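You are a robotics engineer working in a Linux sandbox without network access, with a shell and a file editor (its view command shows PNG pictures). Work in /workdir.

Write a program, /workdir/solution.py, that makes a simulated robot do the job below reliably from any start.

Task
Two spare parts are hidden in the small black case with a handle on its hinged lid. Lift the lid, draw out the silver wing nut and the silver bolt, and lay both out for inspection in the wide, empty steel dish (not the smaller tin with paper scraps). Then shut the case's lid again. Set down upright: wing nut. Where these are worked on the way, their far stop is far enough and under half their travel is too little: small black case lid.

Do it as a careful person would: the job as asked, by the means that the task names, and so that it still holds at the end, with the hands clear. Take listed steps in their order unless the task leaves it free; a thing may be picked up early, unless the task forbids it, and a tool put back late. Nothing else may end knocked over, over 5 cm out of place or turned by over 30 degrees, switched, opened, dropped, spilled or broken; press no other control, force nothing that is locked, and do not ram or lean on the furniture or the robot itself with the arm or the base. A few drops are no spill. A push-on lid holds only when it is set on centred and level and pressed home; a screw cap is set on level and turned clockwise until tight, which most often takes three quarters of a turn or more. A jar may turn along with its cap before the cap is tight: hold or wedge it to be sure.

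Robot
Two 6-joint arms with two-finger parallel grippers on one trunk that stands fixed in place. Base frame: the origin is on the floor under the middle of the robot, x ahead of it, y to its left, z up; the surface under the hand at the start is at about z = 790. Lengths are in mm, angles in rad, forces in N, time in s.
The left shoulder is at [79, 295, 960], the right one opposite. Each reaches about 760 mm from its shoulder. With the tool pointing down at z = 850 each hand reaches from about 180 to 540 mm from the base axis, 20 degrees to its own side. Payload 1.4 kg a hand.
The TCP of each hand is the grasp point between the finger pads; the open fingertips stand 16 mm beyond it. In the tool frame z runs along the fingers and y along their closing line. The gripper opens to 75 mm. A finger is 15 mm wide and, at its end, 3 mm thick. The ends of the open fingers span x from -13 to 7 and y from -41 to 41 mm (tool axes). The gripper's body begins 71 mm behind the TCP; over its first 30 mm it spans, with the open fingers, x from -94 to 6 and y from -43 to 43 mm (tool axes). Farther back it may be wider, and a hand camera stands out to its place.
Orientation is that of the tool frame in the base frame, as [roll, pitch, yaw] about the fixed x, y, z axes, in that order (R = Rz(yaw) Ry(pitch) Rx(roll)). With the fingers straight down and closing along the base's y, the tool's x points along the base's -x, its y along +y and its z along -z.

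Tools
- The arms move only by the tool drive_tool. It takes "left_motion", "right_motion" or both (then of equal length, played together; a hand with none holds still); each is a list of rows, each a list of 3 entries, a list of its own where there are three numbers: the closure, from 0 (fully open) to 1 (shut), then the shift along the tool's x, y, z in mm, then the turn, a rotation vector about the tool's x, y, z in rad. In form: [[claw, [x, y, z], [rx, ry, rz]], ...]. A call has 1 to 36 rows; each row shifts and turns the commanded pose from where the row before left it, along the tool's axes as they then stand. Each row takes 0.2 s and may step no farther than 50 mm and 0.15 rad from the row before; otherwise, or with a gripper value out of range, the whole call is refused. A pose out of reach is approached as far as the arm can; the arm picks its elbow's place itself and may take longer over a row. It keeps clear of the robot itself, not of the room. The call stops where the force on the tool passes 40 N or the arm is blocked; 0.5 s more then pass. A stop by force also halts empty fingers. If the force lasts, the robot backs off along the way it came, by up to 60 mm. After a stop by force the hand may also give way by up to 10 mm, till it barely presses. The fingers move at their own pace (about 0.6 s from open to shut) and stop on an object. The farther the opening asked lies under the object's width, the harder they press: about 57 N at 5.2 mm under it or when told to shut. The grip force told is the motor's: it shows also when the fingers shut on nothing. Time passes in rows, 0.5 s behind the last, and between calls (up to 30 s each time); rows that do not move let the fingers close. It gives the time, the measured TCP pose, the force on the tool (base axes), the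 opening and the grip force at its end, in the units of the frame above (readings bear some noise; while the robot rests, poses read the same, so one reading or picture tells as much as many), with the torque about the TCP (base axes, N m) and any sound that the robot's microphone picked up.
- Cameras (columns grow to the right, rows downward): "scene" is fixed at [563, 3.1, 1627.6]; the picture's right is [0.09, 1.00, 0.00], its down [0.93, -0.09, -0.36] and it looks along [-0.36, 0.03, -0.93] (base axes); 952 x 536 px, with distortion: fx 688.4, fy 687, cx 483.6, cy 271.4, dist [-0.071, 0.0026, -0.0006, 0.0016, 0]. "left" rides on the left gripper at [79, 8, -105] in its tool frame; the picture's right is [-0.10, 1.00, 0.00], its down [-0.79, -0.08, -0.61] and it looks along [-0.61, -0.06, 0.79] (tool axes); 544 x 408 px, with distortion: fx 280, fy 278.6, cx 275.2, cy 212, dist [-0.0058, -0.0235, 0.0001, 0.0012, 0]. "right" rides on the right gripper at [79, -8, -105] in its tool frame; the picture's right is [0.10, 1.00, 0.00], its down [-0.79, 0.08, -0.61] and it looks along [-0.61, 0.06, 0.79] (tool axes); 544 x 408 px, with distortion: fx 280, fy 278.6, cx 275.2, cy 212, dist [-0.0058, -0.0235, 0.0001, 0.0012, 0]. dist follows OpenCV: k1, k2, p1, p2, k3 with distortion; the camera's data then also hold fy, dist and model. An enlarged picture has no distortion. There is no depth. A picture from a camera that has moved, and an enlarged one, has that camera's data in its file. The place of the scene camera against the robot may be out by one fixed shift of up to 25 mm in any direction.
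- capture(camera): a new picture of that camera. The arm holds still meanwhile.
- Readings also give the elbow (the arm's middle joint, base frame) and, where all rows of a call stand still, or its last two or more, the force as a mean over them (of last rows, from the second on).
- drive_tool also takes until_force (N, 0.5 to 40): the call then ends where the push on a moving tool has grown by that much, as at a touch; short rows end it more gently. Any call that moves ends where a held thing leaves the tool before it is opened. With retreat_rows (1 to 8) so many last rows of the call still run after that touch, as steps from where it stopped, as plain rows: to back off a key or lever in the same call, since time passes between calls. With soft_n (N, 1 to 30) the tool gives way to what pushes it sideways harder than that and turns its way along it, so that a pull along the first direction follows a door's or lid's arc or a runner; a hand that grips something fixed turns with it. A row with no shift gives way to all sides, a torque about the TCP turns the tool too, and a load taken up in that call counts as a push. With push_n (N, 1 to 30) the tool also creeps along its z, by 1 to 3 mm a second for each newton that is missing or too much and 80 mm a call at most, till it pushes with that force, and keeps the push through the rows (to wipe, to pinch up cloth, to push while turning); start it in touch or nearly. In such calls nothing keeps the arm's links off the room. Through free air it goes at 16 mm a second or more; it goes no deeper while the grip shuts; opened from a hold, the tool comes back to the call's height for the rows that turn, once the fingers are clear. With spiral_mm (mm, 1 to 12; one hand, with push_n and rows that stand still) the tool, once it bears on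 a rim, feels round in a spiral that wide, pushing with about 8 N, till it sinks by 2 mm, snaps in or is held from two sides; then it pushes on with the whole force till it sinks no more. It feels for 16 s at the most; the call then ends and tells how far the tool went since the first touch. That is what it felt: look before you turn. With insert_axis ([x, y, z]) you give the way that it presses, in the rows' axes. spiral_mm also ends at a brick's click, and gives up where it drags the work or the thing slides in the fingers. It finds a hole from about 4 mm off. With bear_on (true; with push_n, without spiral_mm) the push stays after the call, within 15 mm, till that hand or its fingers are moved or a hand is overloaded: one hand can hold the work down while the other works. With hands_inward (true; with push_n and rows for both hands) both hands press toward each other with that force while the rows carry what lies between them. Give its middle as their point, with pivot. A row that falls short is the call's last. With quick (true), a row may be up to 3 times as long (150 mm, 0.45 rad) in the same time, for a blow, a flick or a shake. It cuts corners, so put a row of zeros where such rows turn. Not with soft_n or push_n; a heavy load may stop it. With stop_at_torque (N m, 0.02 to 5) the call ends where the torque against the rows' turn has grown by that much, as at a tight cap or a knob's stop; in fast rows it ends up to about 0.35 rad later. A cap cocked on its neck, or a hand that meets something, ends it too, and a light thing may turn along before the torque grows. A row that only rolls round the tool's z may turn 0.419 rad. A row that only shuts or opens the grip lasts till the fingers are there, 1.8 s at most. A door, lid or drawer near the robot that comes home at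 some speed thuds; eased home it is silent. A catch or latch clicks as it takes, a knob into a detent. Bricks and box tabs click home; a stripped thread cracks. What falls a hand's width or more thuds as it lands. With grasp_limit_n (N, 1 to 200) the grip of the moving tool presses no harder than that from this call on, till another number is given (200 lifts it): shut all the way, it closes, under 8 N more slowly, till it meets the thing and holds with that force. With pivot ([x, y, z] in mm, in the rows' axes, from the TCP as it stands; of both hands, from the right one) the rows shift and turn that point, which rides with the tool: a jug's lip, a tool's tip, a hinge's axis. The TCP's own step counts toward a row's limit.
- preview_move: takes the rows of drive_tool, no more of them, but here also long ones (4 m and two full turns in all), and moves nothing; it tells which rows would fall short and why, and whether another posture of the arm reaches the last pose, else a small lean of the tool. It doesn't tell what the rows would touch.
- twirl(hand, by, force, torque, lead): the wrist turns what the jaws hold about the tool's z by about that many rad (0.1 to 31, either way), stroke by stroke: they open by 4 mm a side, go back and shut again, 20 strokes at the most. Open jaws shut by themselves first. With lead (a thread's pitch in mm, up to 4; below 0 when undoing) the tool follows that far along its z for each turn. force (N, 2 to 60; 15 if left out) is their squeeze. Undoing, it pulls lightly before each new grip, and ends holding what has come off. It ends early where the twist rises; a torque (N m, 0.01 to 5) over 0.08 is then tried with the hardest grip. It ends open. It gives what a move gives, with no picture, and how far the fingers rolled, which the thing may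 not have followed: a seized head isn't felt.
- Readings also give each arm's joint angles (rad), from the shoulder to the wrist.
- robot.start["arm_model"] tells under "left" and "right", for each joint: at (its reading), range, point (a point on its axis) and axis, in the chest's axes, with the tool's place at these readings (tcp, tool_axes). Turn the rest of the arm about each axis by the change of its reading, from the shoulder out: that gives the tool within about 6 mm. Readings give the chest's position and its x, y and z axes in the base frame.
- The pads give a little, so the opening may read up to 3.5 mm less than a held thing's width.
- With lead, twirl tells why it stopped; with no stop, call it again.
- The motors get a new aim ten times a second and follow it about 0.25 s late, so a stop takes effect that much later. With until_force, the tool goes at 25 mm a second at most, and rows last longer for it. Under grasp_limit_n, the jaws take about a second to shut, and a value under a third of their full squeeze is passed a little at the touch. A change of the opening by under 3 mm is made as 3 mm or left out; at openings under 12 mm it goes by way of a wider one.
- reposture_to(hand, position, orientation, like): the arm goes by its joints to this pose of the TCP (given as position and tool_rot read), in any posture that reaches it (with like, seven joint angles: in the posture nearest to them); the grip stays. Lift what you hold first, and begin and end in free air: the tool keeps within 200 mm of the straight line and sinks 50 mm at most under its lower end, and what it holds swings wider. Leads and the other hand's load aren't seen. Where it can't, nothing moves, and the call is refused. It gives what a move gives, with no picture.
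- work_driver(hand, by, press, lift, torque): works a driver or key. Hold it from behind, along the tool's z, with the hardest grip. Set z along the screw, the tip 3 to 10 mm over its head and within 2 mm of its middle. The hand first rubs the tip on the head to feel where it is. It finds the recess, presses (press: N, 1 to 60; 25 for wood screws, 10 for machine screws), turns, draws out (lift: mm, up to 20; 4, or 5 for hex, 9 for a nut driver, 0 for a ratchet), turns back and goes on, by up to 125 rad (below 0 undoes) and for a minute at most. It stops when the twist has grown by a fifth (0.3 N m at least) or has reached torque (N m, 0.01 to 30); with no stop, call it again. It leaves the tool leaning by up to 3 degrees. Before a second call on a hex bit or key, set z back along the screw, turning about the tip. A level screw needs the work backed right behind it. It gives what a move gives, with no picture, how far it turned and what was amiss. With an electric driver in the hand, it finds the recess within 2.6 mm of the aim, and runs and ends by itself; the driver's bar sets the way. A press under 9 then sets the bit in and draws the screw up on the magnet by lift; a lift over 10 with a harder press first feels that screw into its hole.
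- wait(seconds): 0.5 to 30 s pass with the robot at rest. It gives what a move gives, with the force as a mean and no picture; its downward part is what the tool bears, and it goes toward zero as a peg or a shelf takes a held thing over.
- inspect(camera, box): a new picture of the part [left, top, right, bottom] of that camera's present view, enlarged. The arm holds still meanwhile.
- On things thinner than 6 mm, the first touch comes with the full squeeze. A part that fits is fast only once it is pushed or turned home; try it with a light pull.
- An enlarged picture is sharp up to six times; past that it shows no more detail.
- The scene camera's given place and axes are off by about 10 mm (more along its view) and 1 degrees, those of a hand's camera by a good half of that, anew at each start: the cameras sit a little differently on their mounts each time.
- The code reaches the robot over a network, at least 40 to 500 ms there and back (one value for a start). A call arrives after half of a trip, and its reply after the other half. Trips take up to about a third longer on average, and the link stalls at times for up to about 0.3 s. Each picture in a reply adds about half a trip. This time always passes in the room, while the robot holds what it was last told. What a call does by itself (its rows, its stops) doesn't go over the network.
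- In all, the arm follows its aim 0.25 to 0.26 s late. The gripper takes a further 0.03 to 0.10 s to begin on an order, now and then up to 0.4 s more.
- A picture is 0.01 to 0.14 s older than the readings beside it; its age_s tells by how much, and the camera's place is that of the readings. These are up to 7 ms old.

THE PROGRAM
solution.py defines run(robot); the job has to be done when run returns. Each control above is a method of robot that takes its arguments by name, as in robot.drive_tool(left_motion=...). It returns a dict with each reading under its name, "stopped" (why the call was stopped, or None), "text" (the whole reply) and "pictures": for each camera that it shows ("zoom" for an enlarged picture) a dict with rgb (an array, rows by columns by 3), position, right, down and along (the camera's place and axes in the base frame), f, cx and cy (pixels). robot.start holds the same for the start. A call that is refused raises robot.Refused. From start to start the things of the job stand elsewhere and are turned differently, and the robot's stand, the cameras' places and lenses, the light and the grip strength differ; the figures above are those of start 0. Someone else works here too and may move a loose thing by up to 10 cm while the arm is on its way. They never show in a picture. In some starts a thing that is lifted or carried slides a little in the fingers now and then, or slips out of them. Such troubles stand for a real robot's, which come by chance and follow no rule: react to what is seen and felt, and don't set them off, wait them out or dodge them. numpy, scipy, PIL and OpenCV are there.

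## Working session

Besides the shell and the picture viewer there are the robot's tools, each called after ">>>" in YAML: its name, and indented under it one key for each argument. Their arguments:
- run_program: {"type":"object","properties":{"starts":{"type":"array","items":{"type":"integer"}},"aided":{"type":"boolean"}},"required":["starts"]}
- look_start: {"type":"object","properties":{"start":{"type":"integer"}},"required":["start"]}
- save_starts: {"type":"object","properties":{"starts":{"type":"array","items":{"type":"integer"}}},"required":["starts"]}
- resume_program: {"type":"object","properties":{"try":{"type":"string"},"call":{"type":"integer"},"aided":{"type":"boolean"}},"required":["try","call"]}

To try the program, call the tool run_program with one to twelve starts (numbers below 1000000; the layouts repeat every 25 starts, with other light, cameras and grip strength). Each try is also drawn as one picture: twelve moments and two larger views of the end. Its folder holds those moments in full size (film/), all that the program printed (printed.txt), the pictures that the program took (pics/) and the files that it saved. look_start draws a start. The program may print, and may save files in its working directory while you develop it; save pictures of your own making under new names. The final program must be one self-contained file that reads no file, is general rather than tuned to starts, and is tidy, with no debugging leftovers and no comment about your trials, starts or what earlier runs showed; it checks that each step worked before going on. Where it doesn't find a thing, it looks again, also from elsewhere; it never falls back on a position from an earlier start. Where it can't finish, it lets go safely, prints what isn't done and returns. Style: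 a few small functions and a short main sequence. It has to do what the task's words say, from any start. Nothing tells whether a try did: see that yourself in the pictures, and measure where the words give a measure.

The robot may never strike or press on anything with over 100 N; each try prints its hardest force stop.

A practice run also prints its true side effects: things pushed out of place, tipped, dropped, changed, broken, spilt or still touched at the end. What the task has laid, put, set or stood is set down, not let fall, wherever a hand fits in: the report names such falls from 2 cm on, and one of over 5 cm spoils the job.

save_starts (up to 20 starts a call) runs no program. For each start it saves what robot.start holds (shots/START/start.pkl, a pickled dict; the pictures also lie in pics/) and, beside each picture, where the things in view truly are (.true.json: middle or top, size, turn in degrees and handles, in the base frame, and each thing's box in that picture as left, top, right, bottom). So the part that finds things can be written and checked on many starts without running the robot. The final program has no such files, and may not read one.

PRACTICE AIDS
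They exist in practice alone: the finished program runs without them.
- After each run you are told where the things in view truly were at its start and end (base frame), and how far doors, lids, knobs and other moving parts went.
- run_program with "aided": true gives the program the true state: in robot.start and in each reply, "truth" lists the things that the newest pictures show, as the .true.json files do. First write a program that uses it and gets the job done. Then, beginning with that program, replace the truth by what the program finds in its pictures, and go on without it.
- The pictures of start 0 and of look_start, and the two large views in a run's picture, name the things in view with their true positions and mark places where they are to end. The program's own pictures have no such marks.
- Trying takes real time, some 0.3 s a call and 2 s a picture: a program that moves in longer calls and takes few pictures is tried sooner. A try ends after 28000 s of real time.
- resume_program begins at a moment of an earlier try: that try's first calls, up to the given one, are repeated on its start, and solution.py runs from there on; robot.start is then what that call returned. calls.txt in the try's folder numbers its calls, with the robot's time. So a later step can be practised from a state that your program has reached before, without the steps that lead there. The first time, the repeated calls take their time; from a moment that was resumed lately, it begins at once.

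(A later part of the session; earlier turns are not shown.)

```bash
cd /workdir; wc -l src/*.py dev/*.py; cat src/head.py src/motion.py src/arm.py
```

```text
  135 src/arm.py
   94 src/case.py
   67 src/dish.py
   42 src/fingers.py
   11 src/head.py
  238 src/job.py
   66 src/motion.py
   89 src/parts.py
  138 src/plan.py
  163 src/vision.py
   35 dev/arm1.py
   43 dev/base.py
   17 dev/cam.py
   38 dev/fing.py
   65 dev/fitcase.py
   29 dev/fitnut.py
   27 dev/hook.py
   37 dev/kin.py
   37 dev/lib0.py
    4 dev/lib1.py
   15 dev/mont.py
   48 dev/p1.py
   18 dev/p2.py
   11 dev/sh.py
    7 dev/show.py
   13 dev/spy.py
   14 dev/t.py
   16 dev/truth.py
 1517 total
from collections import namedtuple
from itertools import product

import cv2
import numpy as np
from numpy.linalg import inv
from scipy.ndimage import gaussian_filter1d
from scipy.spatial.transform import Rotation as Rot

TABLE = 790.0
OPEN = 75.0
# ---------------------------------------------------------------- poses

DOWN = np.diag([-1.0, 1.0, -1.0])


def turn(axis, degrees):
    """Pose that turns about one axis."""
    return pose(rotation=Rot.from_euler(axis, degrees, degrees=True).as_matrix())


def pose(position=(0, 0, 0), rotation=np.eye(3)):
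    T = np.eye(4)
    T[:3, :3], T[:3, 3] = rotation, position
    return T


def shift(x=0.0, y=0.0, z=0.0):
    return pose((x, y, z))


def twist(v):
    """Pose from a shift and a rotation vector."""
    return pose(v[:3], Rot.from_rotvec(v[3:6]).as_matrix())


def apply(T, points):
    """Points moved by a pose, or by each of several poses."""
    offset = T[:3, 3] if T.ndim == 2 else T[..., None, :3, 3]
    return np.asarray(points, float) @ np.swapaxes(T[..., :3, :3], -1, -2) + offset


def rotvec(R):
    return cv2.Rodrigues(np.ascontiguousarray(R))[0].ravel()


def heading(T):
    """Degrees by which a frame's x axis is turned about the vertical."""
    return float(np.degrees(np.arctan2(T[1, 0], T[0, 0])))


def apart(A, B):
    """Distance between two poses, with a radian counted as 100 mm."""
    return np.linalg.norm(A[:3, 3] - B[:3, 3]) + 100 * np.linalg.norm(rotvec(A[:3, :3].T @ B[:3, :3]))


def level(T, z):
    """A frame set upright at a height."""
    return shift(T[0, 3], T[1, 3], z) @ turn("z", heading(T))


def tool_at(position, yaw=0.0, pitch=0.0):
    """Tool pointing down, turned by yaw about z, then leaned by pitch about y."""
    return pose(position) @ turn("y", pitch) @ turn("z", yaw) @ pose(rotation=DOWN)


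def between(A, B, step=30.0, angle=0.12):
    """Evenly spaced poses from behind A up to B."""
    way, spin = B[:3, 3] - A[:3, 3], Rot.from_matrix(A[:3, :3].T @ B[:3, :3]).as_rotvec()
    n = int(max(1, np.ceil(np.linalg.norm(way) / step), np.ceil(np.linalg.norm(spin) / angle)))
    return [pose(A[:3, 3] + way * k / n, A[:3, :3] @ Rot.from_rotvec(spin * k / n).as_matrix())
            for k in range(1, n + 1)]


def through(poses, step=30.0):
    """The poses with evenly spaced ones between them."""
    return [poses[0]] + [T for A, B in zip(poses, poses[1:]) for T in between(A, B, step)]
# ---------------------------------------------------------------- arms

class Trouble(Exception):
    """A step did not work out."""


class Chain:
    """Kinematics of one arm, to keep every command inside the joints' ranges."""

    def __init__(self, start, side):
        model = start["arm_model"][side]
        chest = pose(start["chest position"], np.array(start["chest axes"]).T)
        used = [i for i, (low, high) in enumerate(model["range"]) if high > low]
        axes = np.array(model["axis"])[used] @ chest[:3, :3].T
        self.axes = axes / np.linalg.norm(axes, axis=1)[:, None]
        self.points = apply(chest, model["point"])[used]
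        self.zero = np.array(model["at"])[used]
        self.low, self.high = np.array(model["range"])[used].T
        self.tool = chest @ pose(model["tcp"], Rot.from_matrix(np.array(model["tool_axes"]).T).as_matrix())

    def forward(self, q):
        """Tool poses and Jacobians for rows of joint angles."""
        T, axes, points = np.tile(np.eye(4), (len(q), 1, 1)), [], []
        for axis, point, angles in zip(self.axes, self.points, (q - self.zero).T):
            axes.append(T[:, :3, :3] @ axis)
            points.append(T[:, :3, :3] @ point + T[:, :3, 3])
            R = Rot.from_rotvec(np.outer(angles, axis)).as_matrix()
            T[:, :3, 3] = points[-1] - T[:, :3, :3] @ R @ point
            T[:, :3, :3] = T[:, :3, :3] @ R
        T, axes = T @ self.tool, np.stack(axes, 1)
        return T, np.concatenate([np.cross(axes, T[:, None, :3, 3] - np.stack(points, 1)), 200 * axes], 2)

    def room(self, goals):
        """For each pose, the angle left to the nearest joint stop; negative where it is out of reach."""
        goals = np.reshape(goals, (-1, 4, 4))
        q = np.tile(self.zero, (len(goals), 1))
        for _ in range(16):
            T, J = self.forward(q)
            spin = Rot.from_matrix(goals[:, :3, :3] @ T[:, :3, :3].transpose(0, 2, 1)).as_rotvec()
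            miss = np.c_[goals[:, :3, 3] - T[:, :3, 3], 200 * spin]
            step = np.linalg.solve(J @ J.transpose(0, 2, 1) + 25 * np.eye(6), J @ miss[..., None])[..., 0]
            q += step / np.maximum(1, 2 * np.abs(step).max(axis=1, keepdims=True))
        room = np.minimum(q - self.low, self.high - q).min(axis=1)
        return np.where(np.linalg.norm(miss, axis=1) < 1, room, -1.0)


class Arm:
    """One arm with its hand and hand camera."""

    def __init__(self, robot, side):
        self.robot, self.side, self.chain = robot, side, Chain(robot.start, side)
        self.note(robot.start)
        self.aim, self.asked = self.tool, OPEN
        self.calibrate(robot.start["pictures"][side])

    def note(self, reply):
        rotation = Rot.from_euler("xyz", reply[self.side + "_tool_rot"]).as_matrix()
        self.tool = pose(reply[self.side + "_position"], rotation)
        self.opening, self.force = reply[self.side + "_opening"], np.array(reply[self.side + "_force"])

    def calibrate(self, picture):
        self.lens = View(picture)
        self.lens.tool = self.tool
        self.mount, share = fit_mount(self.lens, self.opening)
        return share

    def outward(self, point):
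        """Level direction from the shoulder to a point."""
        way = point[:2] - self.chain.points[0][:2]
        return way / np.linalg.norm(way)

    def facing(self, point, lean=15.0):
        """Tool at a point with its wrist straight, leaning outward."""
        x, y = self.outward(point)
        return pose(point) @ turn("z", np.degrees(np.arctan2(y, x))) @ tool_at((0, 0, 0), 0, -lean)

    def reaches(self, *poses, room=0.04):
        return self.chain.room(poses).min() > room

    def move(self, *poses, opening=None, step=35.0, **options):
        """Go through these poses; returns why the arm stopped short, or None."""
        self.asked = self.asked if opening is None else opening
        path = through([self.aim, *(poses or [self.aim])], step)
        if poses and not self.reaches(*path[1:], room=min(0.01, self.chain.room(self.aim)[0] - 0.01)):
            raise Trouble(f"the {self.side} arm does not reach {path[-1][:3, 3].round()}")
        steps = [inv(A) @ B for A, B in zip(path, path[1:])]
        rows = [[1 - self.asked / OPEN, D[:3, 3].tolist(), rotvec(D[:3, :3]).tolist()] for D in steps]
        for first in range(0, len(rows), 36):
            reply = self.robot.drive_tool(**{self.side + "_motion": rows[first:first + 36]}, **options)
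            self.note(reply)
            if reply["stopped"]:
                self.aim = min(through(path, 1.0), key=lambda T: apart(T, self.tool))
                return reply["stopped"]
        self.aim = path[-1]
        return None

    def go(self, *poses, **options):
        stopped = self.move(*poses, **options)
        if stopped:
            raise Trouble(f"the {self.side} arm was stopped: {stopped}")

    def lag(self):
        """The shift that makes up for how far the tool trails its command."""
        return shift(*(self.aim[:3, 3] - self.tool[:3, 3]))

    def approach(self, *poses, **options):
        """Go through poses that lie in a line, each time making up for the lag on the way so far."""
        self.go(poses[0], **options)
        for T in poses[1:]:
            self.go(self.lag() @ T, step=12)

    def touch_down(self, goal):
        """Lower the tool straight down toward a pose until it meets something."""
        self.approach(shift(z=32) @ goal, shift(z=20) @ goal, shift(z=11) @ goal)
        if not self.move(shift(z=-40) @ self.aim, step=5, until_force=5):
            raise Trouble("the hand felt no surface under it")

    def view(self, picture):
        view = View(picture)
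        view.tool, view.camera = self.tool, self.tool @ self.mount
        hide_hand(view, self.opening)
        return view

    def look(self):
        return self.view(self.robot.capture(camera=self.side)["pictures"][self.side])

    def zoom(self, point, half):
        """An enlarged picture that reaches this many mm around a point."""
        self.lens.camera = self.tool @ self.mount
        (u, v), pixels = self.lens.project(point), max(36.0, half * self.lens.scale(point))
        rows, columns = self.lens.grey.shape
        pixels = min(pixels, rows / 2)
        u, v = np.clip(u, pixels * 4 / 3, columns - pixels * 4 / 3), np.clip(v, pixels, rows - pixels)
        box = [int(u - pixels * 4 / 3), int(v - pixels), int(u + pixels * 4 / 3), int(v + pixels)]
        return self.view(self.robot.inspect(camera=self.side, box=box)["pictures"]["zoom"])
```

```bash
cd /workdir; cat src/plan.py src/job.py
```

```text
# ---------------------------------------------------------------- what is known, and planning with it

CARRY = TABLE + 64.0  # fingertips at this height pass over the walls of case and dish
Lying = namedtuple("Lying", "spot rest")
Grasp = namedtuple("Grasp", "tool held opening width")


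def hand_points(opening):
    """Points all over fingers, gripper body and hand camera, in the tool frame."""
    points = [block(np.linspace(-94, 6, 9), np.linspace(-45, 45, 7), (-71, -100, -130)),
              block((60, 82, 104), (-22, 0, 22), (-90, -112, -134))]
    for z in np.arange(TIP, -70, -6.0):
        back = np.interp(-z, [-16, -12.5, 24.5, 60], [-3.5, -8.5, -40.7, -70])
        outer = opening / 2 + np.interp(-z, [-16, 12.5, 44.5, 71], [2.5, 7.8, 21, 30])
        points.append(block(np.linspace(back, 6.5, int(3 - back / 8)), (-outer, outer), [z]))
    return np.vstack(points)


def gap_to_box(points, middle, half):
    beyond = np.abs(points - middle) - half
    return np.linalg.norm(np.maximum(beyond, 0), axis=-1) + np.minimum(beyond.max(axis=-1), 0)


class Bench:
    """Where the case, its lid, the dish and the parts were last seen."""

    def __init__(self):
        self.case, self.lid, self.dish, self.parts = None, 0.0, None, {}

    def beside_case(self, points):
        return gap_to_box(apply(inv(self.case), points)[..., :2], 0, (38.5, 68.5))

    def from_dish_middle(self, points):
        return np.linalg.norm(apply(inv(self.dish), points)[..., :2], axis=-1)

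    def holder(self, point):
        """What a thing at this point lies in or on."""
        if self.beside_case(point) < 0:
            return "case"
        return "dish" if self.from_dish_middle(point) < RIM_RADIUS - 4 else "table"

    def floor(self, holder):
        return {"case": self.case @ shift(z=CASE_FLOOR), "dish": self.dish @ shift(z=DISH_FLOOR),
                "table": shift(z=TABLE)}[holder]

    def update(self, holder, frame):
        """Note a new pose of the case or the dish; what lies in it goes along."""
        moved = frame @ inv(getattr(self, holder))
        for part, (spot, rest) in self.parts.items():
            if self.holder(spot[:3, 3]) == holder:
                self.parts[part] = Lying(moved @ spot, rest)
        setattr(self, holder, frame)

    def clearance(self, points, but=None):
        """Least distance of each set of points from case, lid, dish and all parts but one."""
        in_lid = apply(inv(self.case @ lid_frame(self.lid)), points)
        case_z, dish_z = (apply(inv(frame), points)[..., 2] for frame in (self.case, self.dish))
        wall = np.interp(dish_z, [DISH_FLOOR, RIM_HEIGHT], [FLOOR_RADIUS + 2, RIM_RADIUS - 2])
        gaps = [np.maximum(np.abs(self.beside_case(points)) - 1.5, case_z - 36),
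                gap_to_box(in_lid, (0, 0, 42), (41, 71, 6)), gap_to_box(in_lid, (0, 0, 64), (4, 40, 18)),
                np.maximum(np.abs(self.from_dish_middle(points) - wall) - 3, dish_z - RIM_HEIGHT - 1)]
        for part, (spot, rest) in self.parts.items():
            if part is not but:
                low, high = part.points.min(0), part.points.max(0)
                gaps.append(gap_to_box(apply(inv(spot @ part.rests[rest]), points), (low + high) / 2, (high - low) / 2))
        return np.min(gaps, axis=(0, -1))

    def route(self, arm, goal, points, but=None):
        """A way to a pose that the arm can follow and on which these points touch nothing."""
        ends = np.array([arm.aim, goal])
        need = min(10, self.clearance(apply(ends, points), but).min() - 1)
        middle = ends[:, :3, 3].mean(0)
        neutral = arm.facing(middle)
        for height, back, turning in product((0, 110, 170, 220), (0, 50, 110), (False, True)):
            via = [shift(*-back * arm.outward(T[:3, 3]), max(0, TABLE + height - T[2, 3])) @ T for T in ends]
            if turning:
                via.insert(1, shift(*(via[0] + via[1])[:3, 3] / 2 - middle) @ neutral)
            way = np.array(through([arm.aim] + via + [goal], 12))
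            if arm.reaches(*way[2:]) and self.clearance(apply(way, points), but).min() > need:
                return [T for T, before in zip(via + [goal], [arm.aim] + via) if apart(T, before) > 0.1] or [goal]
        raise Trouble(f"there is no free way for the {arm.side} arm to {goal[:3, 3].round()}")

    def merit(self, arm, tools, points, part):
        """How comfortable each tool pose, and the pose above it, is for the arm; negative where it fails."""
        above = np.array([hover(T) for T in tools])
        merit = np.minimum(arm.chain.room(tools), arm.chain.room(above)) / 0.08 - 1
        good = merit > 0
        if good.any():
            merit[good] = np.minimum(merit[good], self.clearance(apply(tools[good], points), part) / 5 - 1)
        return np.minimum(merit, 1.5)

    def places(self, arm, part, grasp, holder, rest=0):
        """Places in the dish or on the table where the arm can set a part down, the best first."""
        if holder == "dish":
            offsets = [(x, y) for x, y in product(range(-33, 34, 11), repeat=2) if 20 < np.hypot(x, y) < 35]
        else:
            ends = self.case[:2, 3], self.dish[:2, 3]
            offsets = [ends[0] + share * (ends[1] - ends[0]) + (x, 0)
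                       for share, x in product(np.linspace(0.2, 0.8, 13), (-60, -30, 0, 30))]
        spots = np.array([self.floor(holder) @ shift(x, y) @ turn("z", yaw)
                          for (x, y), yaw in product(offsets, range(0, 360, 20))])
        room = self.clearance(apply(spots @ part.rests[rest], part.points), part)
        good = (room > (12 if holder == "dish" else 24)) & [self.holder(T[:3, 3]) == holder for T in spots]
        spots, room = spots[good], room[good]
        if not good.any():
            return []
        tools = spots @ part.rests[rest] @ inv(grasp.held)
        merit = self.merit(arm, tools, hand_points(grasp.opening), part)
        turning = np.array([np.linalg.norm(rotvec(T[:3, :3] @ arm.facing(T[:3, 3])[:3, :3].T)) for T in tools])
        order = np.argsort(-merit - np.minimum(room, 45) / 30 + 0.3 * turning)
        return [Lying(spots[i], rest) for i in order if merit[i] > 0]

    def grasps(self, arm, part, lying):
        """The grasps with which the arm can take a part from where it lies, the best first."""
        choices = list(grasp_choices(part, lying.rest))
        tools = np.array([lying.spot @ grasp.tool for grasp, _ in choices])
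        merit = self.merit(arm, tools, hand_points(choices[0][0].opening), part)
        order = np.argsort([cost for _, cost in choices] - merit)
        return [choices[i][0] for i in order if merit[i] > 0]


def hover(tool):
    """The pose straight above, with the fingertips at carrying height."""
    return shift(z=CARRY - apply(tool, (0, 0, TIP))[2]) @ tool


def resting_tool(yaw, lean, roll, x=0.0, y=0.0):
    """A leaning tool with its fingertips on the surface at x, y."""
    tool = turn("z", yaw) @ turn("x", roll) @ tool_at((0, 0, 0), 0, -lean)
    tips = apply(tool, [(6.5, 0, TIP), (-3.5, 0, TIP)])
    return shift(x - tips[:, 0].mean(), y - tips[:, 1].mean(), -tips[:, 2].min()) @ tool


def grasp_choices(part, rest):
    """Ways to take a part, in the frame of its spot, each with a cost."""
    for yaw, lean, roll in product((0, 180), (-5, 5, 15, 25, 32), (0, -8, 8)):
        held = inv(resting_tool(yaw, lean, 0))
        yield Grasp(resting_tool(yaw, lean, roll), held, 32.0, part.width), abs(lean - 12) / 20 + abs(roll) / 16
# ---------------------------------------------------------------- the job

PARK = {"left": tool_at((200, 450, 990)), "right": tool_at((200, -450, 990))}
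MATCH = 0.45


class Job:
    def __init__(self, robot):
        self.robot, self.bench = robot, Bench()
        self.arms = [Arm(robot, side) for side in PARK]
        self.left = self.arms[0]

    # -- getting about

    def travel(self, arm, goal, opening=None, part=None, held=None):
        """Move one hand to a pose by a free way, with the other one parked."""
        for other in self.arms:
            if other is not arm:
                self.park(other)
        points = hand_points(max(arm.asked, opening or 0))
        if held is not None:
            points = np.vstack([points, apply(held, part.points)])
        arm.go(*self.bench.route(arm, goal, points, part), opening=opening)

    def park(self, arm):
        goal = PARK[arm.side]
        if apart(arm.aim, goal) > 5:
            known = self.bench.case is not None and self.bench.dish is not None
            arm.go(*(self.bench.route(arm, goal, hand_points(arm.asked)) if known else [goal]))

    # -- looking

    def overview(self):
        for arm in self.arms:
            self.park(arm)
        return View(self.robot.capture(camera="scene")["pictures"]["scene"])

    def survey(self):
        view = self.overview()
        case, dish = search_case(view), search_dish(view)
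        if case is None or dish is None:
            raise Trouble("case or dish is not to be seen")
        self.bench.case, self.bench.lid, self.bench.dish = level(case.frame, TABLE), case.lid, level(dish, TABLE)

    def see_case(self, view, **options):
        fit = read_case(view, self.bench.case, **options)
        print('  case', fit.share, fit.lid, fit.frame[:3, 3])
        if fit.share < 0.75:
            raise Trouble("the case is not where it was")
        self.bench.update("case", fit.frame)
        self.bench.lid = fit.lid

    def see_dish(self, view):
        frame, share = fit_dish(view, self.bench.dish, 48)
        print('  dish', share, frame[:3, 3])
        if share < 0.65:
            raise Trouble("the dish is not where it was")
        self.bench.update("dish", frame)

    def view_case(self):
        self.travel(self.left, self.bench.case @ tool_at((0, -5, 155), -90, -20), OPEN)
        self.see_case(self.left.look(), search=48, yaws=(-8, 0, 8))

    # -- the lid

    def on_lid(self, point, angle, pitch, back=0.0):
        return self.bench.case @ tool_at(apply(lid_frame(angle), point), -90, pitch) @ shift(z=-back)

    def at_handle(self, angle, back=3.0):
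        return self.on_lid(HANDLE, angle, -45 + 0.45 * angle, back)

    def over_handle(self, angle):
        """Where the fingers leave the handle of the raised lid without brushing the lid."""
        return self.at_handle(angle, 68) @ shift(y=-8) @ turn("x", -12)

    def raise_by_handle(self):
        arm = self.left
        self.travel(arm, self.at_handle(0, 50), 34)
        self.see_case(arm.look(), tilt=0.02)
        arm.approach(self.at_handle(0, 18), self.at_handle(0))
        arm.go(opening=16)
        arm.go(*[self.at_handle(a) for a in range(5, 85, 5)])
        arm.go(opening=22)
        arm.go(self.at_handle(80, 15), self.over_handle(80), step=12)
        self.bench.lid = 76

    def lower_by_handle(self):
        arm, angle = self.left, self.bench.lid
        self.travel(arm, self.over_handle(angle), 26)
        arm.go(self.at_handle(angle, 20), self.at_handle(angle), step=12)
        arm.go(opening=16)
        arm.go(*[self.at_handle(a) for a in np.r_[np.arange(angle, 22, -5), np.arange(20, -2, -1.2)]])
        arm.go(opening=34)
        arm.go(self.at_handle(0, 50), step=15)
        self.bench.lid = 0

    def swing_by_edge(self, goal):
        """Straddle the raised lid's free edge and lead it to an angle."""
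        arm, angle = self.left, self.bench.lid
        self.travel(arm, self.on_lid(LID_EDGE, angle, -20, 42), 46)
        self.see_case(arm.look(), tilt=0.02)
        angle = self.bench.lid
        if angle < 40:
            return
        lead = shift(y=-12 if goal > angle else 16)
        arm.go(self.on_lid(LID_EDGE, angle, -20), step=15)
        arm.go(self.on_lid(LID_EDGE, goal, -20) @ lead, step=8)
        arm.go(self.on_lid(LID_EDGE, goal, -20), self.on_lid(LID_EDGE, goal, -20, 42), step=12)
        self.bench.lid = goal

    def open_lid(self):
        for _ in range(6):
            self.view_case()
            if self.bench.lid > 95:
                return
            if self.bench.lid < 20:
                self.raise_by_handle()
            self.swing_by_edge(100)
        raise Trouble("the lid does not stay open")

    def shut_lid(self):
        for _ in range(6):
            self.view_case()
            if self.bench.lid < 5:
                return
            if self.bench.lid > 84:
                self.swing_by_edge(75)
            else:
                self.lower_by_handle()
        raise Trouble("the lid does not shut")

    # -- the parts

    def spot_part(self, arm, part, ground, reach, depth=2.0):
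        """Look closely for a part around the origin of a surface's frame; notes where it lies."""
        view = arm.zoom(ground[:3, 3] + (0, 0, 8), 0.7 * max(reach) + 26)
        holder = self.bench.holder(ground[:3, 3])
        spot, rest, score = find_part(view, part, ground, reach, depth)
        print('  part', part.name, holder, round(score, 2), spot[:3, 3], round(heading(spot)), rest)
        if score < MATCH:
            return False
        self.bench.parts[part] = Lying(spot, rest)
        return True

    def search_in_case(self, part):
        self.view_case()
        return any(self.spot_part(self.left, part, self.bench.floor("case") @ shift(y=y), (30, 30)) for y in (-30, 30))

    def see_again(self, arm, part, reach=14, depth=2.0, ground=None):
        before = self.bench.parts[part]
        if not self.spot_part(arm, part, before.spot if ground is None else ground, (reach, reach), depth):
            del self.bench.parts[part]
            raise Trouble(f"the {part.name} is not where it was")
        spot, rest = self.bench.parts[part]
        if part is NUT and rest == 0 and spot[:3, 0] @ before.spot[:3, 0] < 0:
            self.bench.parts[part] = Lying(spot @ turn("z", 180), rest)
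        return self.bench.parts[part]

    def see_holder(self, arm, point):
        holder = self.bench.holder(point)
        if holder == "case":
            self.see_case(arm.look(), tilt=0.02)
        if holder == "dish":
            self.see_dish(arm.look())

    def destination(self, arm, part, grasp, relay=True):
        """Where to set a part down: in the dish, or else on the table where the other hand can take it there."""
        for place in self.bench.places(arm, part, grasp, "dish"):
            return place
        if relay:
            for place in self.bench.places(arm, part, grasp, "table")[:6]:
                if self.choose(part, place, relay=False):
                    return place

    def choose(self, part, lying, relay=True):
        """An arm and a grasp that bring a part on toward the dish, or None."""
        options = [(arm, grasp) for arm in self.arms for grasp in self.bench.grasps(arm, part, lying)[:12]]
        for by_relay in {False, relay}:
            for arm, grasp in options:
                if self.destination(arm, part, grasp, by_relay):
                    return arm, grasp

    def pick(self, arm, part, grasp):
        planned = self.bench.parts[part]
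        self.travel(arm, hover(planned.spot @ grasp.tool), grasp.opening)
        self.see_holder(arm, planned.spot[:3, 3])
        lying = self.see_again(arm, part, 20)
        for _ in range(3):
            if lying.rest != planned.rest or apart(lying.spot, planned.spot) > 45:
                raise Trouble(f"the {part.name} has been moved")
            arm.touch_down(lying.spot @ grasp.tool)
            height = apply(arm.tool, block((-3.5, 6.5), (-arm.opening / 2, arm.opening / 2), [TIP])) @ lying.spot[:3, 2]
            lying = self.see_again(arm, part, 10, 0.5, lying.spot @ shift(z=height.min() - lying.spot[:3, 3] @ lying.spot[:3, 2]))
            miss = (inv(lying.spot @ grasp.tool) @ arm.tool)[:3, 3]
            print('  miss', miss)
            if abs(miss[0]) < 3 and abs(miss[1]) < 5:
                break
        arm.go(opening=0)
        print('  grip', arm.opening)
        arm.go(hover(arm.aim) @ shift(), step=12)
        print('  lifted', arm.opening)
        del self.bench.parts[part]
        if abs(arm.opening - grasp.width) > 4.5:
            raise Trouble(f"the {part.name} is not in the hand")

    def place(self, arm, part, grasp):
        lying = self.destination(arm, part, grasp)
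        self.travel(arm, hover(lying.spot @ inv(grasp.held)), part=part, held=grasp.held)
        self.bench.parts[part] = lying
        self.see_holder(arm, lying.spot[:3, 3])
        lying = self.bench.parts[part]
        self.spot_part(arm, part, arm.tool @ grasp.held, (4, 4)); self.bench.parts[part] = lying
        arm.touch_down(lying.spot @ inv(grasp.held))
        print('  touched', (inv(lying.spot) @ arm.tool @ grasp.held)[:3, 3])
        arm.go(opening=grasp.opening)
        arm.go(hover(arm.aim), step=12)
        self.see_again(arm, part, 20)

    def lay_out(self, part):
        self.search_in_case(part)
        for _ in range(4):
            lying = self.bench.parts[part]
            if self.bench.holder(lying.spot[:3, 3]) == "dish" and lying.rest == 0:
                return
            arm, grasp = self.choose(part, lying)
            print('grasp', part.name, arm.side, np.degrees(Rot.from_matrix(grasp.tool[:3, :3]).as_euler('xyz')))
            self.pick(arm, part, grasp)
            self.place(arm, part, grasp)


def run(robot):
    job = Job(robot)
    job.survey()
    job.open_lid()
    for part in (NUT, BOLT):
        job.lay_out(part)
    job.shut_lid()
    job.park(job.left)
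```

```bash
cd /workdir; cat src/vision.py src/fingers.py src/case.py
```

```text
# ---------------------------------------------------------------- pictures

class View:
    """A picture freed of lens distortion, with its camera's pose in the base frame."""

    def __init__(self, picture, mount=np.eye(4)):
        axes = np.array([picture["right"], picture["down"], picture["along"]], float).T
        self.given = pose(picture["position"], Rot.from_matrix(axes).as_matrix())
        self.camera = self.given @ mount
        f = picture["f"]
        self.K = np.array([[f, 0, picture["cx"]], [0, picture.get("fy", f), picture["cy"]], [0, 0, 1]])
        rgb = np.asarray(picture["rgb"], np.float32)
        self.clear = np.ones(rgb.shape[:2], np.float32)
        if picture.get("dist") is not None:
            maps = cv2.initUndistortRectifyMap(self.K, np.array(picture["dist"], float), None, self.K,
                                               rgb.shape[1::-1], cv2.CV_32FC1)
            rgb = cv2.remap(rgb, *maps, cv2.INTER_CUBIC, borderMode=cv2.BORDER_REPLICATE)
            self.clear = cv2.remap(self.clear, *maps, cv2.INTER_NEAREST)
        self.rgb, self.grey = rgb, rgb.mean(axis=2)
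        self.tool = None

    def project(self, points):
        local = (np.asarray(points, float) - self.camera[:3, 3]) @ self.camera[:3, :3]
        return local[..., :2] / np.maximum(local[..., 2:], 1.0) * self.K[[0, 1], [0, 1]] + self.K[:2, 2]

    def on_plane(self, pixels, frame, height=0.0):
        """Where the rays of these pixels meet a level plane of a frame, in that frame."""
        eye = inv(frame) @ self.camera
        flat = (np.asarray(pixels, float) - self.K[:2, 2]) / self.K[[0, 1], [0, 1]]
        rays = flat @ eye[:3, :2].T + eye[:3, 2]
        return eye[:3, 3] + rays * (height - eye[2, 3]) / rays[..., 2:]

    def scale(self, point):
        """Pixels per mm at a point."""
        return self.K[0, 0] / max((point - self.camera[:3, 3]) @ self.camera[:3, 2], 1.0)

    def hide(self, points, margin=2.0):
        """Mark what lies behind a convex body as not visible."""
        self.clear = self.clear * (1 - self.cover(points, margin))

    def cover(self, points, margin=0.0):
        mask = np.zeros(self.grey.shape, np.uint8)
        hull = cv2.convexHull(np.clip(self.project(points), -2e4, 2e4).astype(np.float32))
        hull = np.round(hull * 16).astype(np.int32)
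        cv2.fillConvexPoly(mask, hull, 1, shift=4)
        if margin:
            width = int(np.ceil(2 * margin * self.scale(np.mean(points, axis=0))))
            cv2.polylines(mask, [hull], True, 1, min(width, 200), shift=4)
        return mask

    def from_above(self, frame, xs, ys, height=0.0):
        """The picture laid onto a level plane of a frame: brightness and visibility, [x, y]."""
        grid = np.stack(np.broadcast_arrays(xs[:, None], ys[None], height), -1)
        pixels = self.project(apply(frame, grid))
        return sample(self.grey, pixels), sample(self.clear, pixels) > 0.99


def sample(image, pixels):
    """Image values at any pixel positions; zero outside."""
    flat = np.clip(np.reshape(pixels, (-1, 2)), -9, 9999).astype(np.float32)
    rows = np.pad(flat, ((0, 1024 - len(flat) % 1024), (0, 0))).reshape(-1, 1024, 2)
    values = cv2.remap(image, rows, None, cv2.INTER_LINEAR).reshape((-1,) + image.shape[2:])
    return values[:len(flat)].reshape(np.shape(pixels)[:-1] + image.shape[2:])


def along_line(view, points, gap):
    """Points every few pixels along a line in space, with the line's normals in the picture."""
    pixels = view.project(points)
    run = np.r_[0, np.cumsum(np.linalg.norm(np.diff(pixels, axis=0), axis=1) + 1e-9)]
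    at = np.arange(gap / 2, min(run[-1], 2e4), gap)
    k = np.searchsorted(run, at) - 1
    share = ((at - run[k]) / (run[k + 1] - run[k]))[:, None]
    way = (pixels[k + 1] - pixels[k]) / (run[k + 1] - run[k])[:, None]
    return points[k] * (1 - share) + points[k + 1] * share, way[:, ::-1] * [1, -1]


def outline(view, points, gap=4.0):
    """Points on the outline of a convex body, with outward normals in the picture."""
    order = cv2.convexHull(view.project(points).astype(np.float32), returnPoints=False).ravel()
    return along_line(view, points[np.r_[order, order[0]]], gap)


def find_steps(view, pixels, normals, reach):
    """How far along each normal the picture steps from dark to light, and how clear the step is."""
    steps = np.arange(-reach - 2, reach + 2.01, 0.5)
    lines = pixels[:, None] + steps[:, None] * normals[:, None]
    side = normals[:, None, ::-1] * [1, -1]
    profile = sum(sample(view.grey, lines + k * side) for k in (-1, 0, 1)) / 3
    rise = gaussian_filter1d(profile, 1.6, axis=1, order=1, mode="nearest")
    rise *= sample(view.clear, lines) > 0.99
    merit = rise / (np.roll(profile, 4, axis=1) + 60) * np.exp(-0.5 * (steps / (reach + 1)) ** 2)
    row = np.arange(len(pixels))
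    k = 4 + merit[:, 4:-4].argmax(axis=1)
    for _ in range(2):
        k += (rise[row, k + 1] > rise[row, k]).astype(int) - (rise[row, k - 1] > rise[row, k])
    a, b, c = rise[row, k - 1], rise[row, k], rise[row, k + 1]
    peak = np.clip(0.5 * (a - c) / np.minimum(a - 2 * b + c, -1e-6), -1, 1)
    return steps[k] + 0.5 * peak, np.clip(b / 4 - 0.3, 0, 1) * (np.minimum(a, c) > 0)


def fit_edges(view, edges, spread, reaches, finder=find_steps):
    """Fit a model to the edges of a picture.

    edges(v) gives, for the model's parameters v, a function from parameters to points in space
    and those points' normals in the picture; spread says how far each parameter may stray.
    Returns the parameters and the share of the points that lie on an edge.
    """
    spread = np.array(spread, float)
    v, share = np.zeros(len(spread)), 0.0
    for reach in reaches:
        points, normals = edges(v)
        pixels = view.project(points(v))
        seen = sample(view.clear, pixels) > 0.99
        if seen.sum() < 20:
            return v, 0.0
        offset, weight = finder(view, pixels, normals, reach)
        J = np.stack([((view.project(points(v + d)) - pixels) * normals).sum(1) / 0.01
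                      for d in np.diag(0.01 * spread)], axis=1)
        step = np.zeros(len(v))
        for loose in (reach, reach / 2, reach / 4, reach / 4, reach / 6, reach / 6):
            w = seen * weight / (1 + ((offset - J @ step) / loose) ** 2) ** 2 / (0.5 + reach / 4) ** 2
            step = np.linalg.solve(J.T @ (J * w[:, None]) + np.eye(len(v)), J.T @ (w * offset) - v / spread)
        v = v + step * spread
        share = np.mean((np.abs(offset - J @ step) < 1.0)[seen] & (weight[seen] > 0))
    return v, share


def edge_field(view, blur, spread, faint=0.03):
    """Direction of the picture's edges, whichever side is lighter, as (cos, sin) of twice the normal's angle."""
    smooth = cv2.GaussianBlur(np.log(np.maximum(view.grey, 0) + 20), (0, 0), max(blur, 0.6))
    gy, gx = np.array(np.gradient(smooth)) * max(blur, 0.6) * 2.5 * view.clear
    tensor = cv2.GaussianBlur(np.dstack([gx * gx - gy * gy, 2 * gx * gy, gx * gx + gy * gy]), (0, 0), spread)
    return (tensor[..., :2] / (tensor[..., 2:] + (2 * faint) ** 2) * view.clear[..., None]).astype(np.float32)


def agreement(field, pixels, normals):
    """For each point, 1 on an edge with this normal, -1 on one across it, 0 on a plain surface."""
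    doubled = np.stack([normals[:, 0] ** 2 - normals[:, 1] ** 2, 2 * normals[:, 0] * normals[:, 1]], -1)
    return (sample(field, pixels) * doubled.astype(np.float32)).sum(-1)


def climb(score, v, steps, rounds=12):
    """Parameters near v with a higher score; score takes rows of parameters."""
    v, steps = np.array(v, float), np.array(steps, float)
    ways = np.mgrid[(slice(-1, 2),) * len(v)].reshape(len(v), -1).T
    for _ in range(rounds):
        scores = score(v + ways * steps)
        best = scores.argmax()
        v = v + ways[best] * steps
        steps *= 0.9 if ways[best].any() else 0.5
    return v, scores[best]


def twists(rows):
    """Poses from rows of shifts and rotation vectors."""
    T = np.tile(np.eye(4), (len(rows), 1, 1))
    T[:, :3, :3], T[:, :3, 3] = Rot.from_rotvec(rows[:, 3:6]).as_matrix(), rows[:, :3]
    return T


def circle(radius, z, count=48):
    a = np.linspace(0, 2 * np.pi, count + 1)
    return np.c_[radius * np.cos(a), radius * np.sin(a), np.full(count + 1, z)]
# ---------------------------------------------------------------- the hand in its own picture

# A finger's outline as its camera sees it: x, y outward from the pad, z (tool frame).
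FINGER = np.array([[6.5, 21.2, -44.5], [6.5, 7.8, -12.5], [6.5, 2.5, 16], [6.5, 0.2, 16], [-3.5, 0.2, 16],
                   [-8.5, 0.2, 12.5], [-17.4, 0.3, 1.2], [-29.5, 1, -11.2], [-40.7, 1.8, -24.5]])
TIP = 16.0


def finger(opening, side, points=FINGER):
    return (points + [0, opening / 2, 0]) * [1, side, 1]


def hide_hand(view, opening):
    root = np.r_[FINGER[:2], FINGER[6:], [[6.5, 0, -60], [6.5, 30, -64], [-70, 0, -60], [-70, 28, -60]]]
    for side in (-1, 1):
        view.hide(apply(view.tool, finger(opening, side, FINGER[1:7])), 1.5)
        view.hide(apply(view.tool, finger(opening, side, root)), 1.5)
    view.hide(apply(view.tool, [[x, y, z] for x in (-20, 15) for y in (-70, 70) for z in (-90, -64)]))


def step_score(view, pixels, normals, gap):
    """Evidence for an outline: how much of it is lighter just outside than just inside."""
    light, dark = (sample(view.grey, pixels + k * gap * normals) for k in (1, -1))
    seen = np.minimum(*(sample(view.clear, pixels + k * gap * normals) for k in (1, -1))) > 0.99
    step = np.clip(np.log((light + 10) / (dark + 10)) / 0.7, -1, 1)
    return ((step - 0.25) * seen).sum(-1)


def fit_mount(view, opening):
    """The hand camera's true pose in the tool frame, from the outline of the fingers."""
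    lines = [along_line(view, apply(view.tool, finger(opening, side)[::-side]), 3.0) for side in (-1, 1)]
    points, normals = (np.vstack(part) for part in zip(*lines))
    local = apply(inv(view.camera), points)
    tries = np.mgrid[-14:15:2, -14:15:2, -20:21:4].reshape(3, -1).T
    pixels = view.project(apply(view.camera, local + tries[:, None]))
    first = shift(*tries[step_score(view, pixels, normals, 3).argmax()])

    def placed(v):
        return apply(view.camera @ twist(v) @ first, local)

    v, share = fit_edges(view, lambda v: (placed, normals), [6, 6, 6, 0.01, 0.01, 0.01], (6, 4, 2, 2))
    return inv(view.tool) @ view.camera @ inv(twist(v) @ first), share
# ---------------------------------------------------------------- the case

# Case frame: origin in the middle of its foot, x toward the hinge, z up.
HINGE = np.array([41.0, 0.0, 36.0])
HANDLE = np.array([0.0, 0.0, 78.0])
LID_EDGE = np.array([-41.0, 0.0, 41.0])
CASE_FLOOR = 4.0
CaseFit = namedtuple("CaseFit", "evidence share frame lid")


def rounded_block(half_x, half_y, low, high, corner, low_edge, high_edge):
    """Points on a block with rounded corners and edges."""
    points = []
    for z, edge, up in ((low, low_edge, 1), (high, high_edge, -1)):
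        for b in np.linspace(0, np.pi / 2, 4):
            radius = corner - edge * (1 - np.sin(b))
            for a in np.radians(np.arange(7.5, 360, 15)):
                points.append([np.sign(np.cos(a)) * (half_x - corner) + radius * np.cos(a),
                               np.sign(np.sin(a)) * (half_y - corner) + radius * np.sin(a),
                               z + up * edge * (1 - np.cos(b))])
    return np.array(points)


def block(xs, ys, zs):
    return np.array([[x, y, z] for x in xs for y in ys for z in zs], float)


BASE = rounded_block(40.1, 69.8, 0, 35, 5, 2, 0)
LID = rounded_block(40.7, 70.6, 36.6, 47.6, 4.8, 2.8, 3.5)
BARS = [block((-4, 4), ys, zs) for ys, zs in (((-40, 40), (72, 82)), ((-40, -30), (46, 80)), ((30, 40), (46, 80)))]


def lid_frame(angle):
    return shift(*HINGE) @ turn("y", angle) @ shift(*-HINGE)


def case_outline(view, frame, angle):
    """Sharp outline points of base and lid, each in its own frame, and their normals in the picture."""
    lid = frame @ lid_frame(angle)
    handle = np.max([view.cover(apply(lid, bar)) for bar in BARS], axis=0)
    found = []
    for own, body, other in ((frame, BASE, view.cover(apply(lid, LID), 1)), (lid, LID, view.cover(apply(frame, BASE)))):
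        points, normals = outline(view, apply(own, body), max(2.0, 3 * view.scale(frame[:3, 3])))
        free = sample((handle | other).astype(np.float32), view.project(points) + 1.5 * normals) < 0.01
        points = apply(inv(own), points)
        free &= points[:, 2] > 12
        found.append((points[free], normals[free]))
    return found[0][0], found[1][0], np.vstack([found[0][1], found[1][1]])


def fit_case(view, frame, angles, search=16.0, yaws=(0,), depth=5.0, tilt=0.04):
    """Pose of the case and angle of its lid near a guess, and the share of its outline that fits."""
    mm = view.scale(frame[:3, 3])
    moves = np.mgrid[-search:search + 1:4, -search:search + 1:4, 0:1].reshape(3, -1).T
    tries = []
    for angle in angles:
        for yaw in yaws:
            turned = frame @ turn("z", yaw)
            base, lid, normals = case_outline(view, turned, angle)
            points = np.vstack([base, apply(lid_frame(angle), lid)])
            score = step_score(view, view.project(apply(turned, points + moves[:, None])), normals, max(3, 4 * mm))
            tries.append((score.max(), turned @ shift(*moves[score.argmax()]), angle))
    _, frame, angle = max(tries, key=lambda t: t[0])

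    def edges(v):
        base, lid, normals = case_outline(view, frame @ twist(v), angle + v[6])
        return (lambda u: apply(frame @ twist(u), np.vstack([base, apply(lid_frame(angle + u[6]), lid)]))), normals

    reaches = [max(2, round(r * mm)) for r in (9, 7, 5, 3, 2, 1, 1)]
    v, share = fit_edges(view, edges, [9, 9, depth, tilt, tilt, 0.06, 5 if len(angles) > 1 else 0.3], reaches)
    base, lid, _ = case_outline(view, frame @ twist(v), angle + v[6])
    points = apply(frame @ twist(v), np.vstack([base, apply(lid_frame(angle + v[6]), lid)]))
    return CaseFit((share - 0.65) * sample(view.clear, view.project(points)).sum(), share, frame @ twist(v), angle + v[6])


def read_case(view, frame, **options):
    """The best fit of the case with its lid shut, ajar or at its stop."""
    return max((fit_case(view, frame, angles, **options) for angles in ([0], range(40, 96, 3), [100])),
               key=lambda fit: fit.evidence)


def search_case(view):
    """The case anywhere on the table, or None."""
    xs, ys = np.arange(200, 700, 2.0), np.arange(-450, 500, 2.0)
    grey, seen = view.from_above(np.eye(4), xs, ys, TABLE + 40)
    dark = (seen & (grey < 0.55 * np.percentile(grey[seen], 65))).astype(np.uint8)
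    dark = cv2.morphologyEx(cv2.morphologyEx(dark, cv2.MORPH_CLOSE, np.ones((5, 5))), cv2.MORPH_OPEN, np.ones((7, 7)))
    fits = []
    for blob in cv2.findContours(dark, cv2.RETR_EXTERNAL, cv2.CHAIN_APPROX_NONE)[0]:
        if 5000 < 4 * cv2.contourArea(blob) < 32000:
            (j, i), _, _ = cv2.minAreaRect(blob)
            guess = shift(xs[0] + 2 * i, ys[0] + 2 * j, TABLE)
            fits += [fit_case(view, guess, [lid], 48, range(-48, 49, 8), 30) for lid in (0, 75, 100)]
    return max((fit for fit in fits if fit.share > 0.85), key=lambda fit: fit.share, default=None)
```

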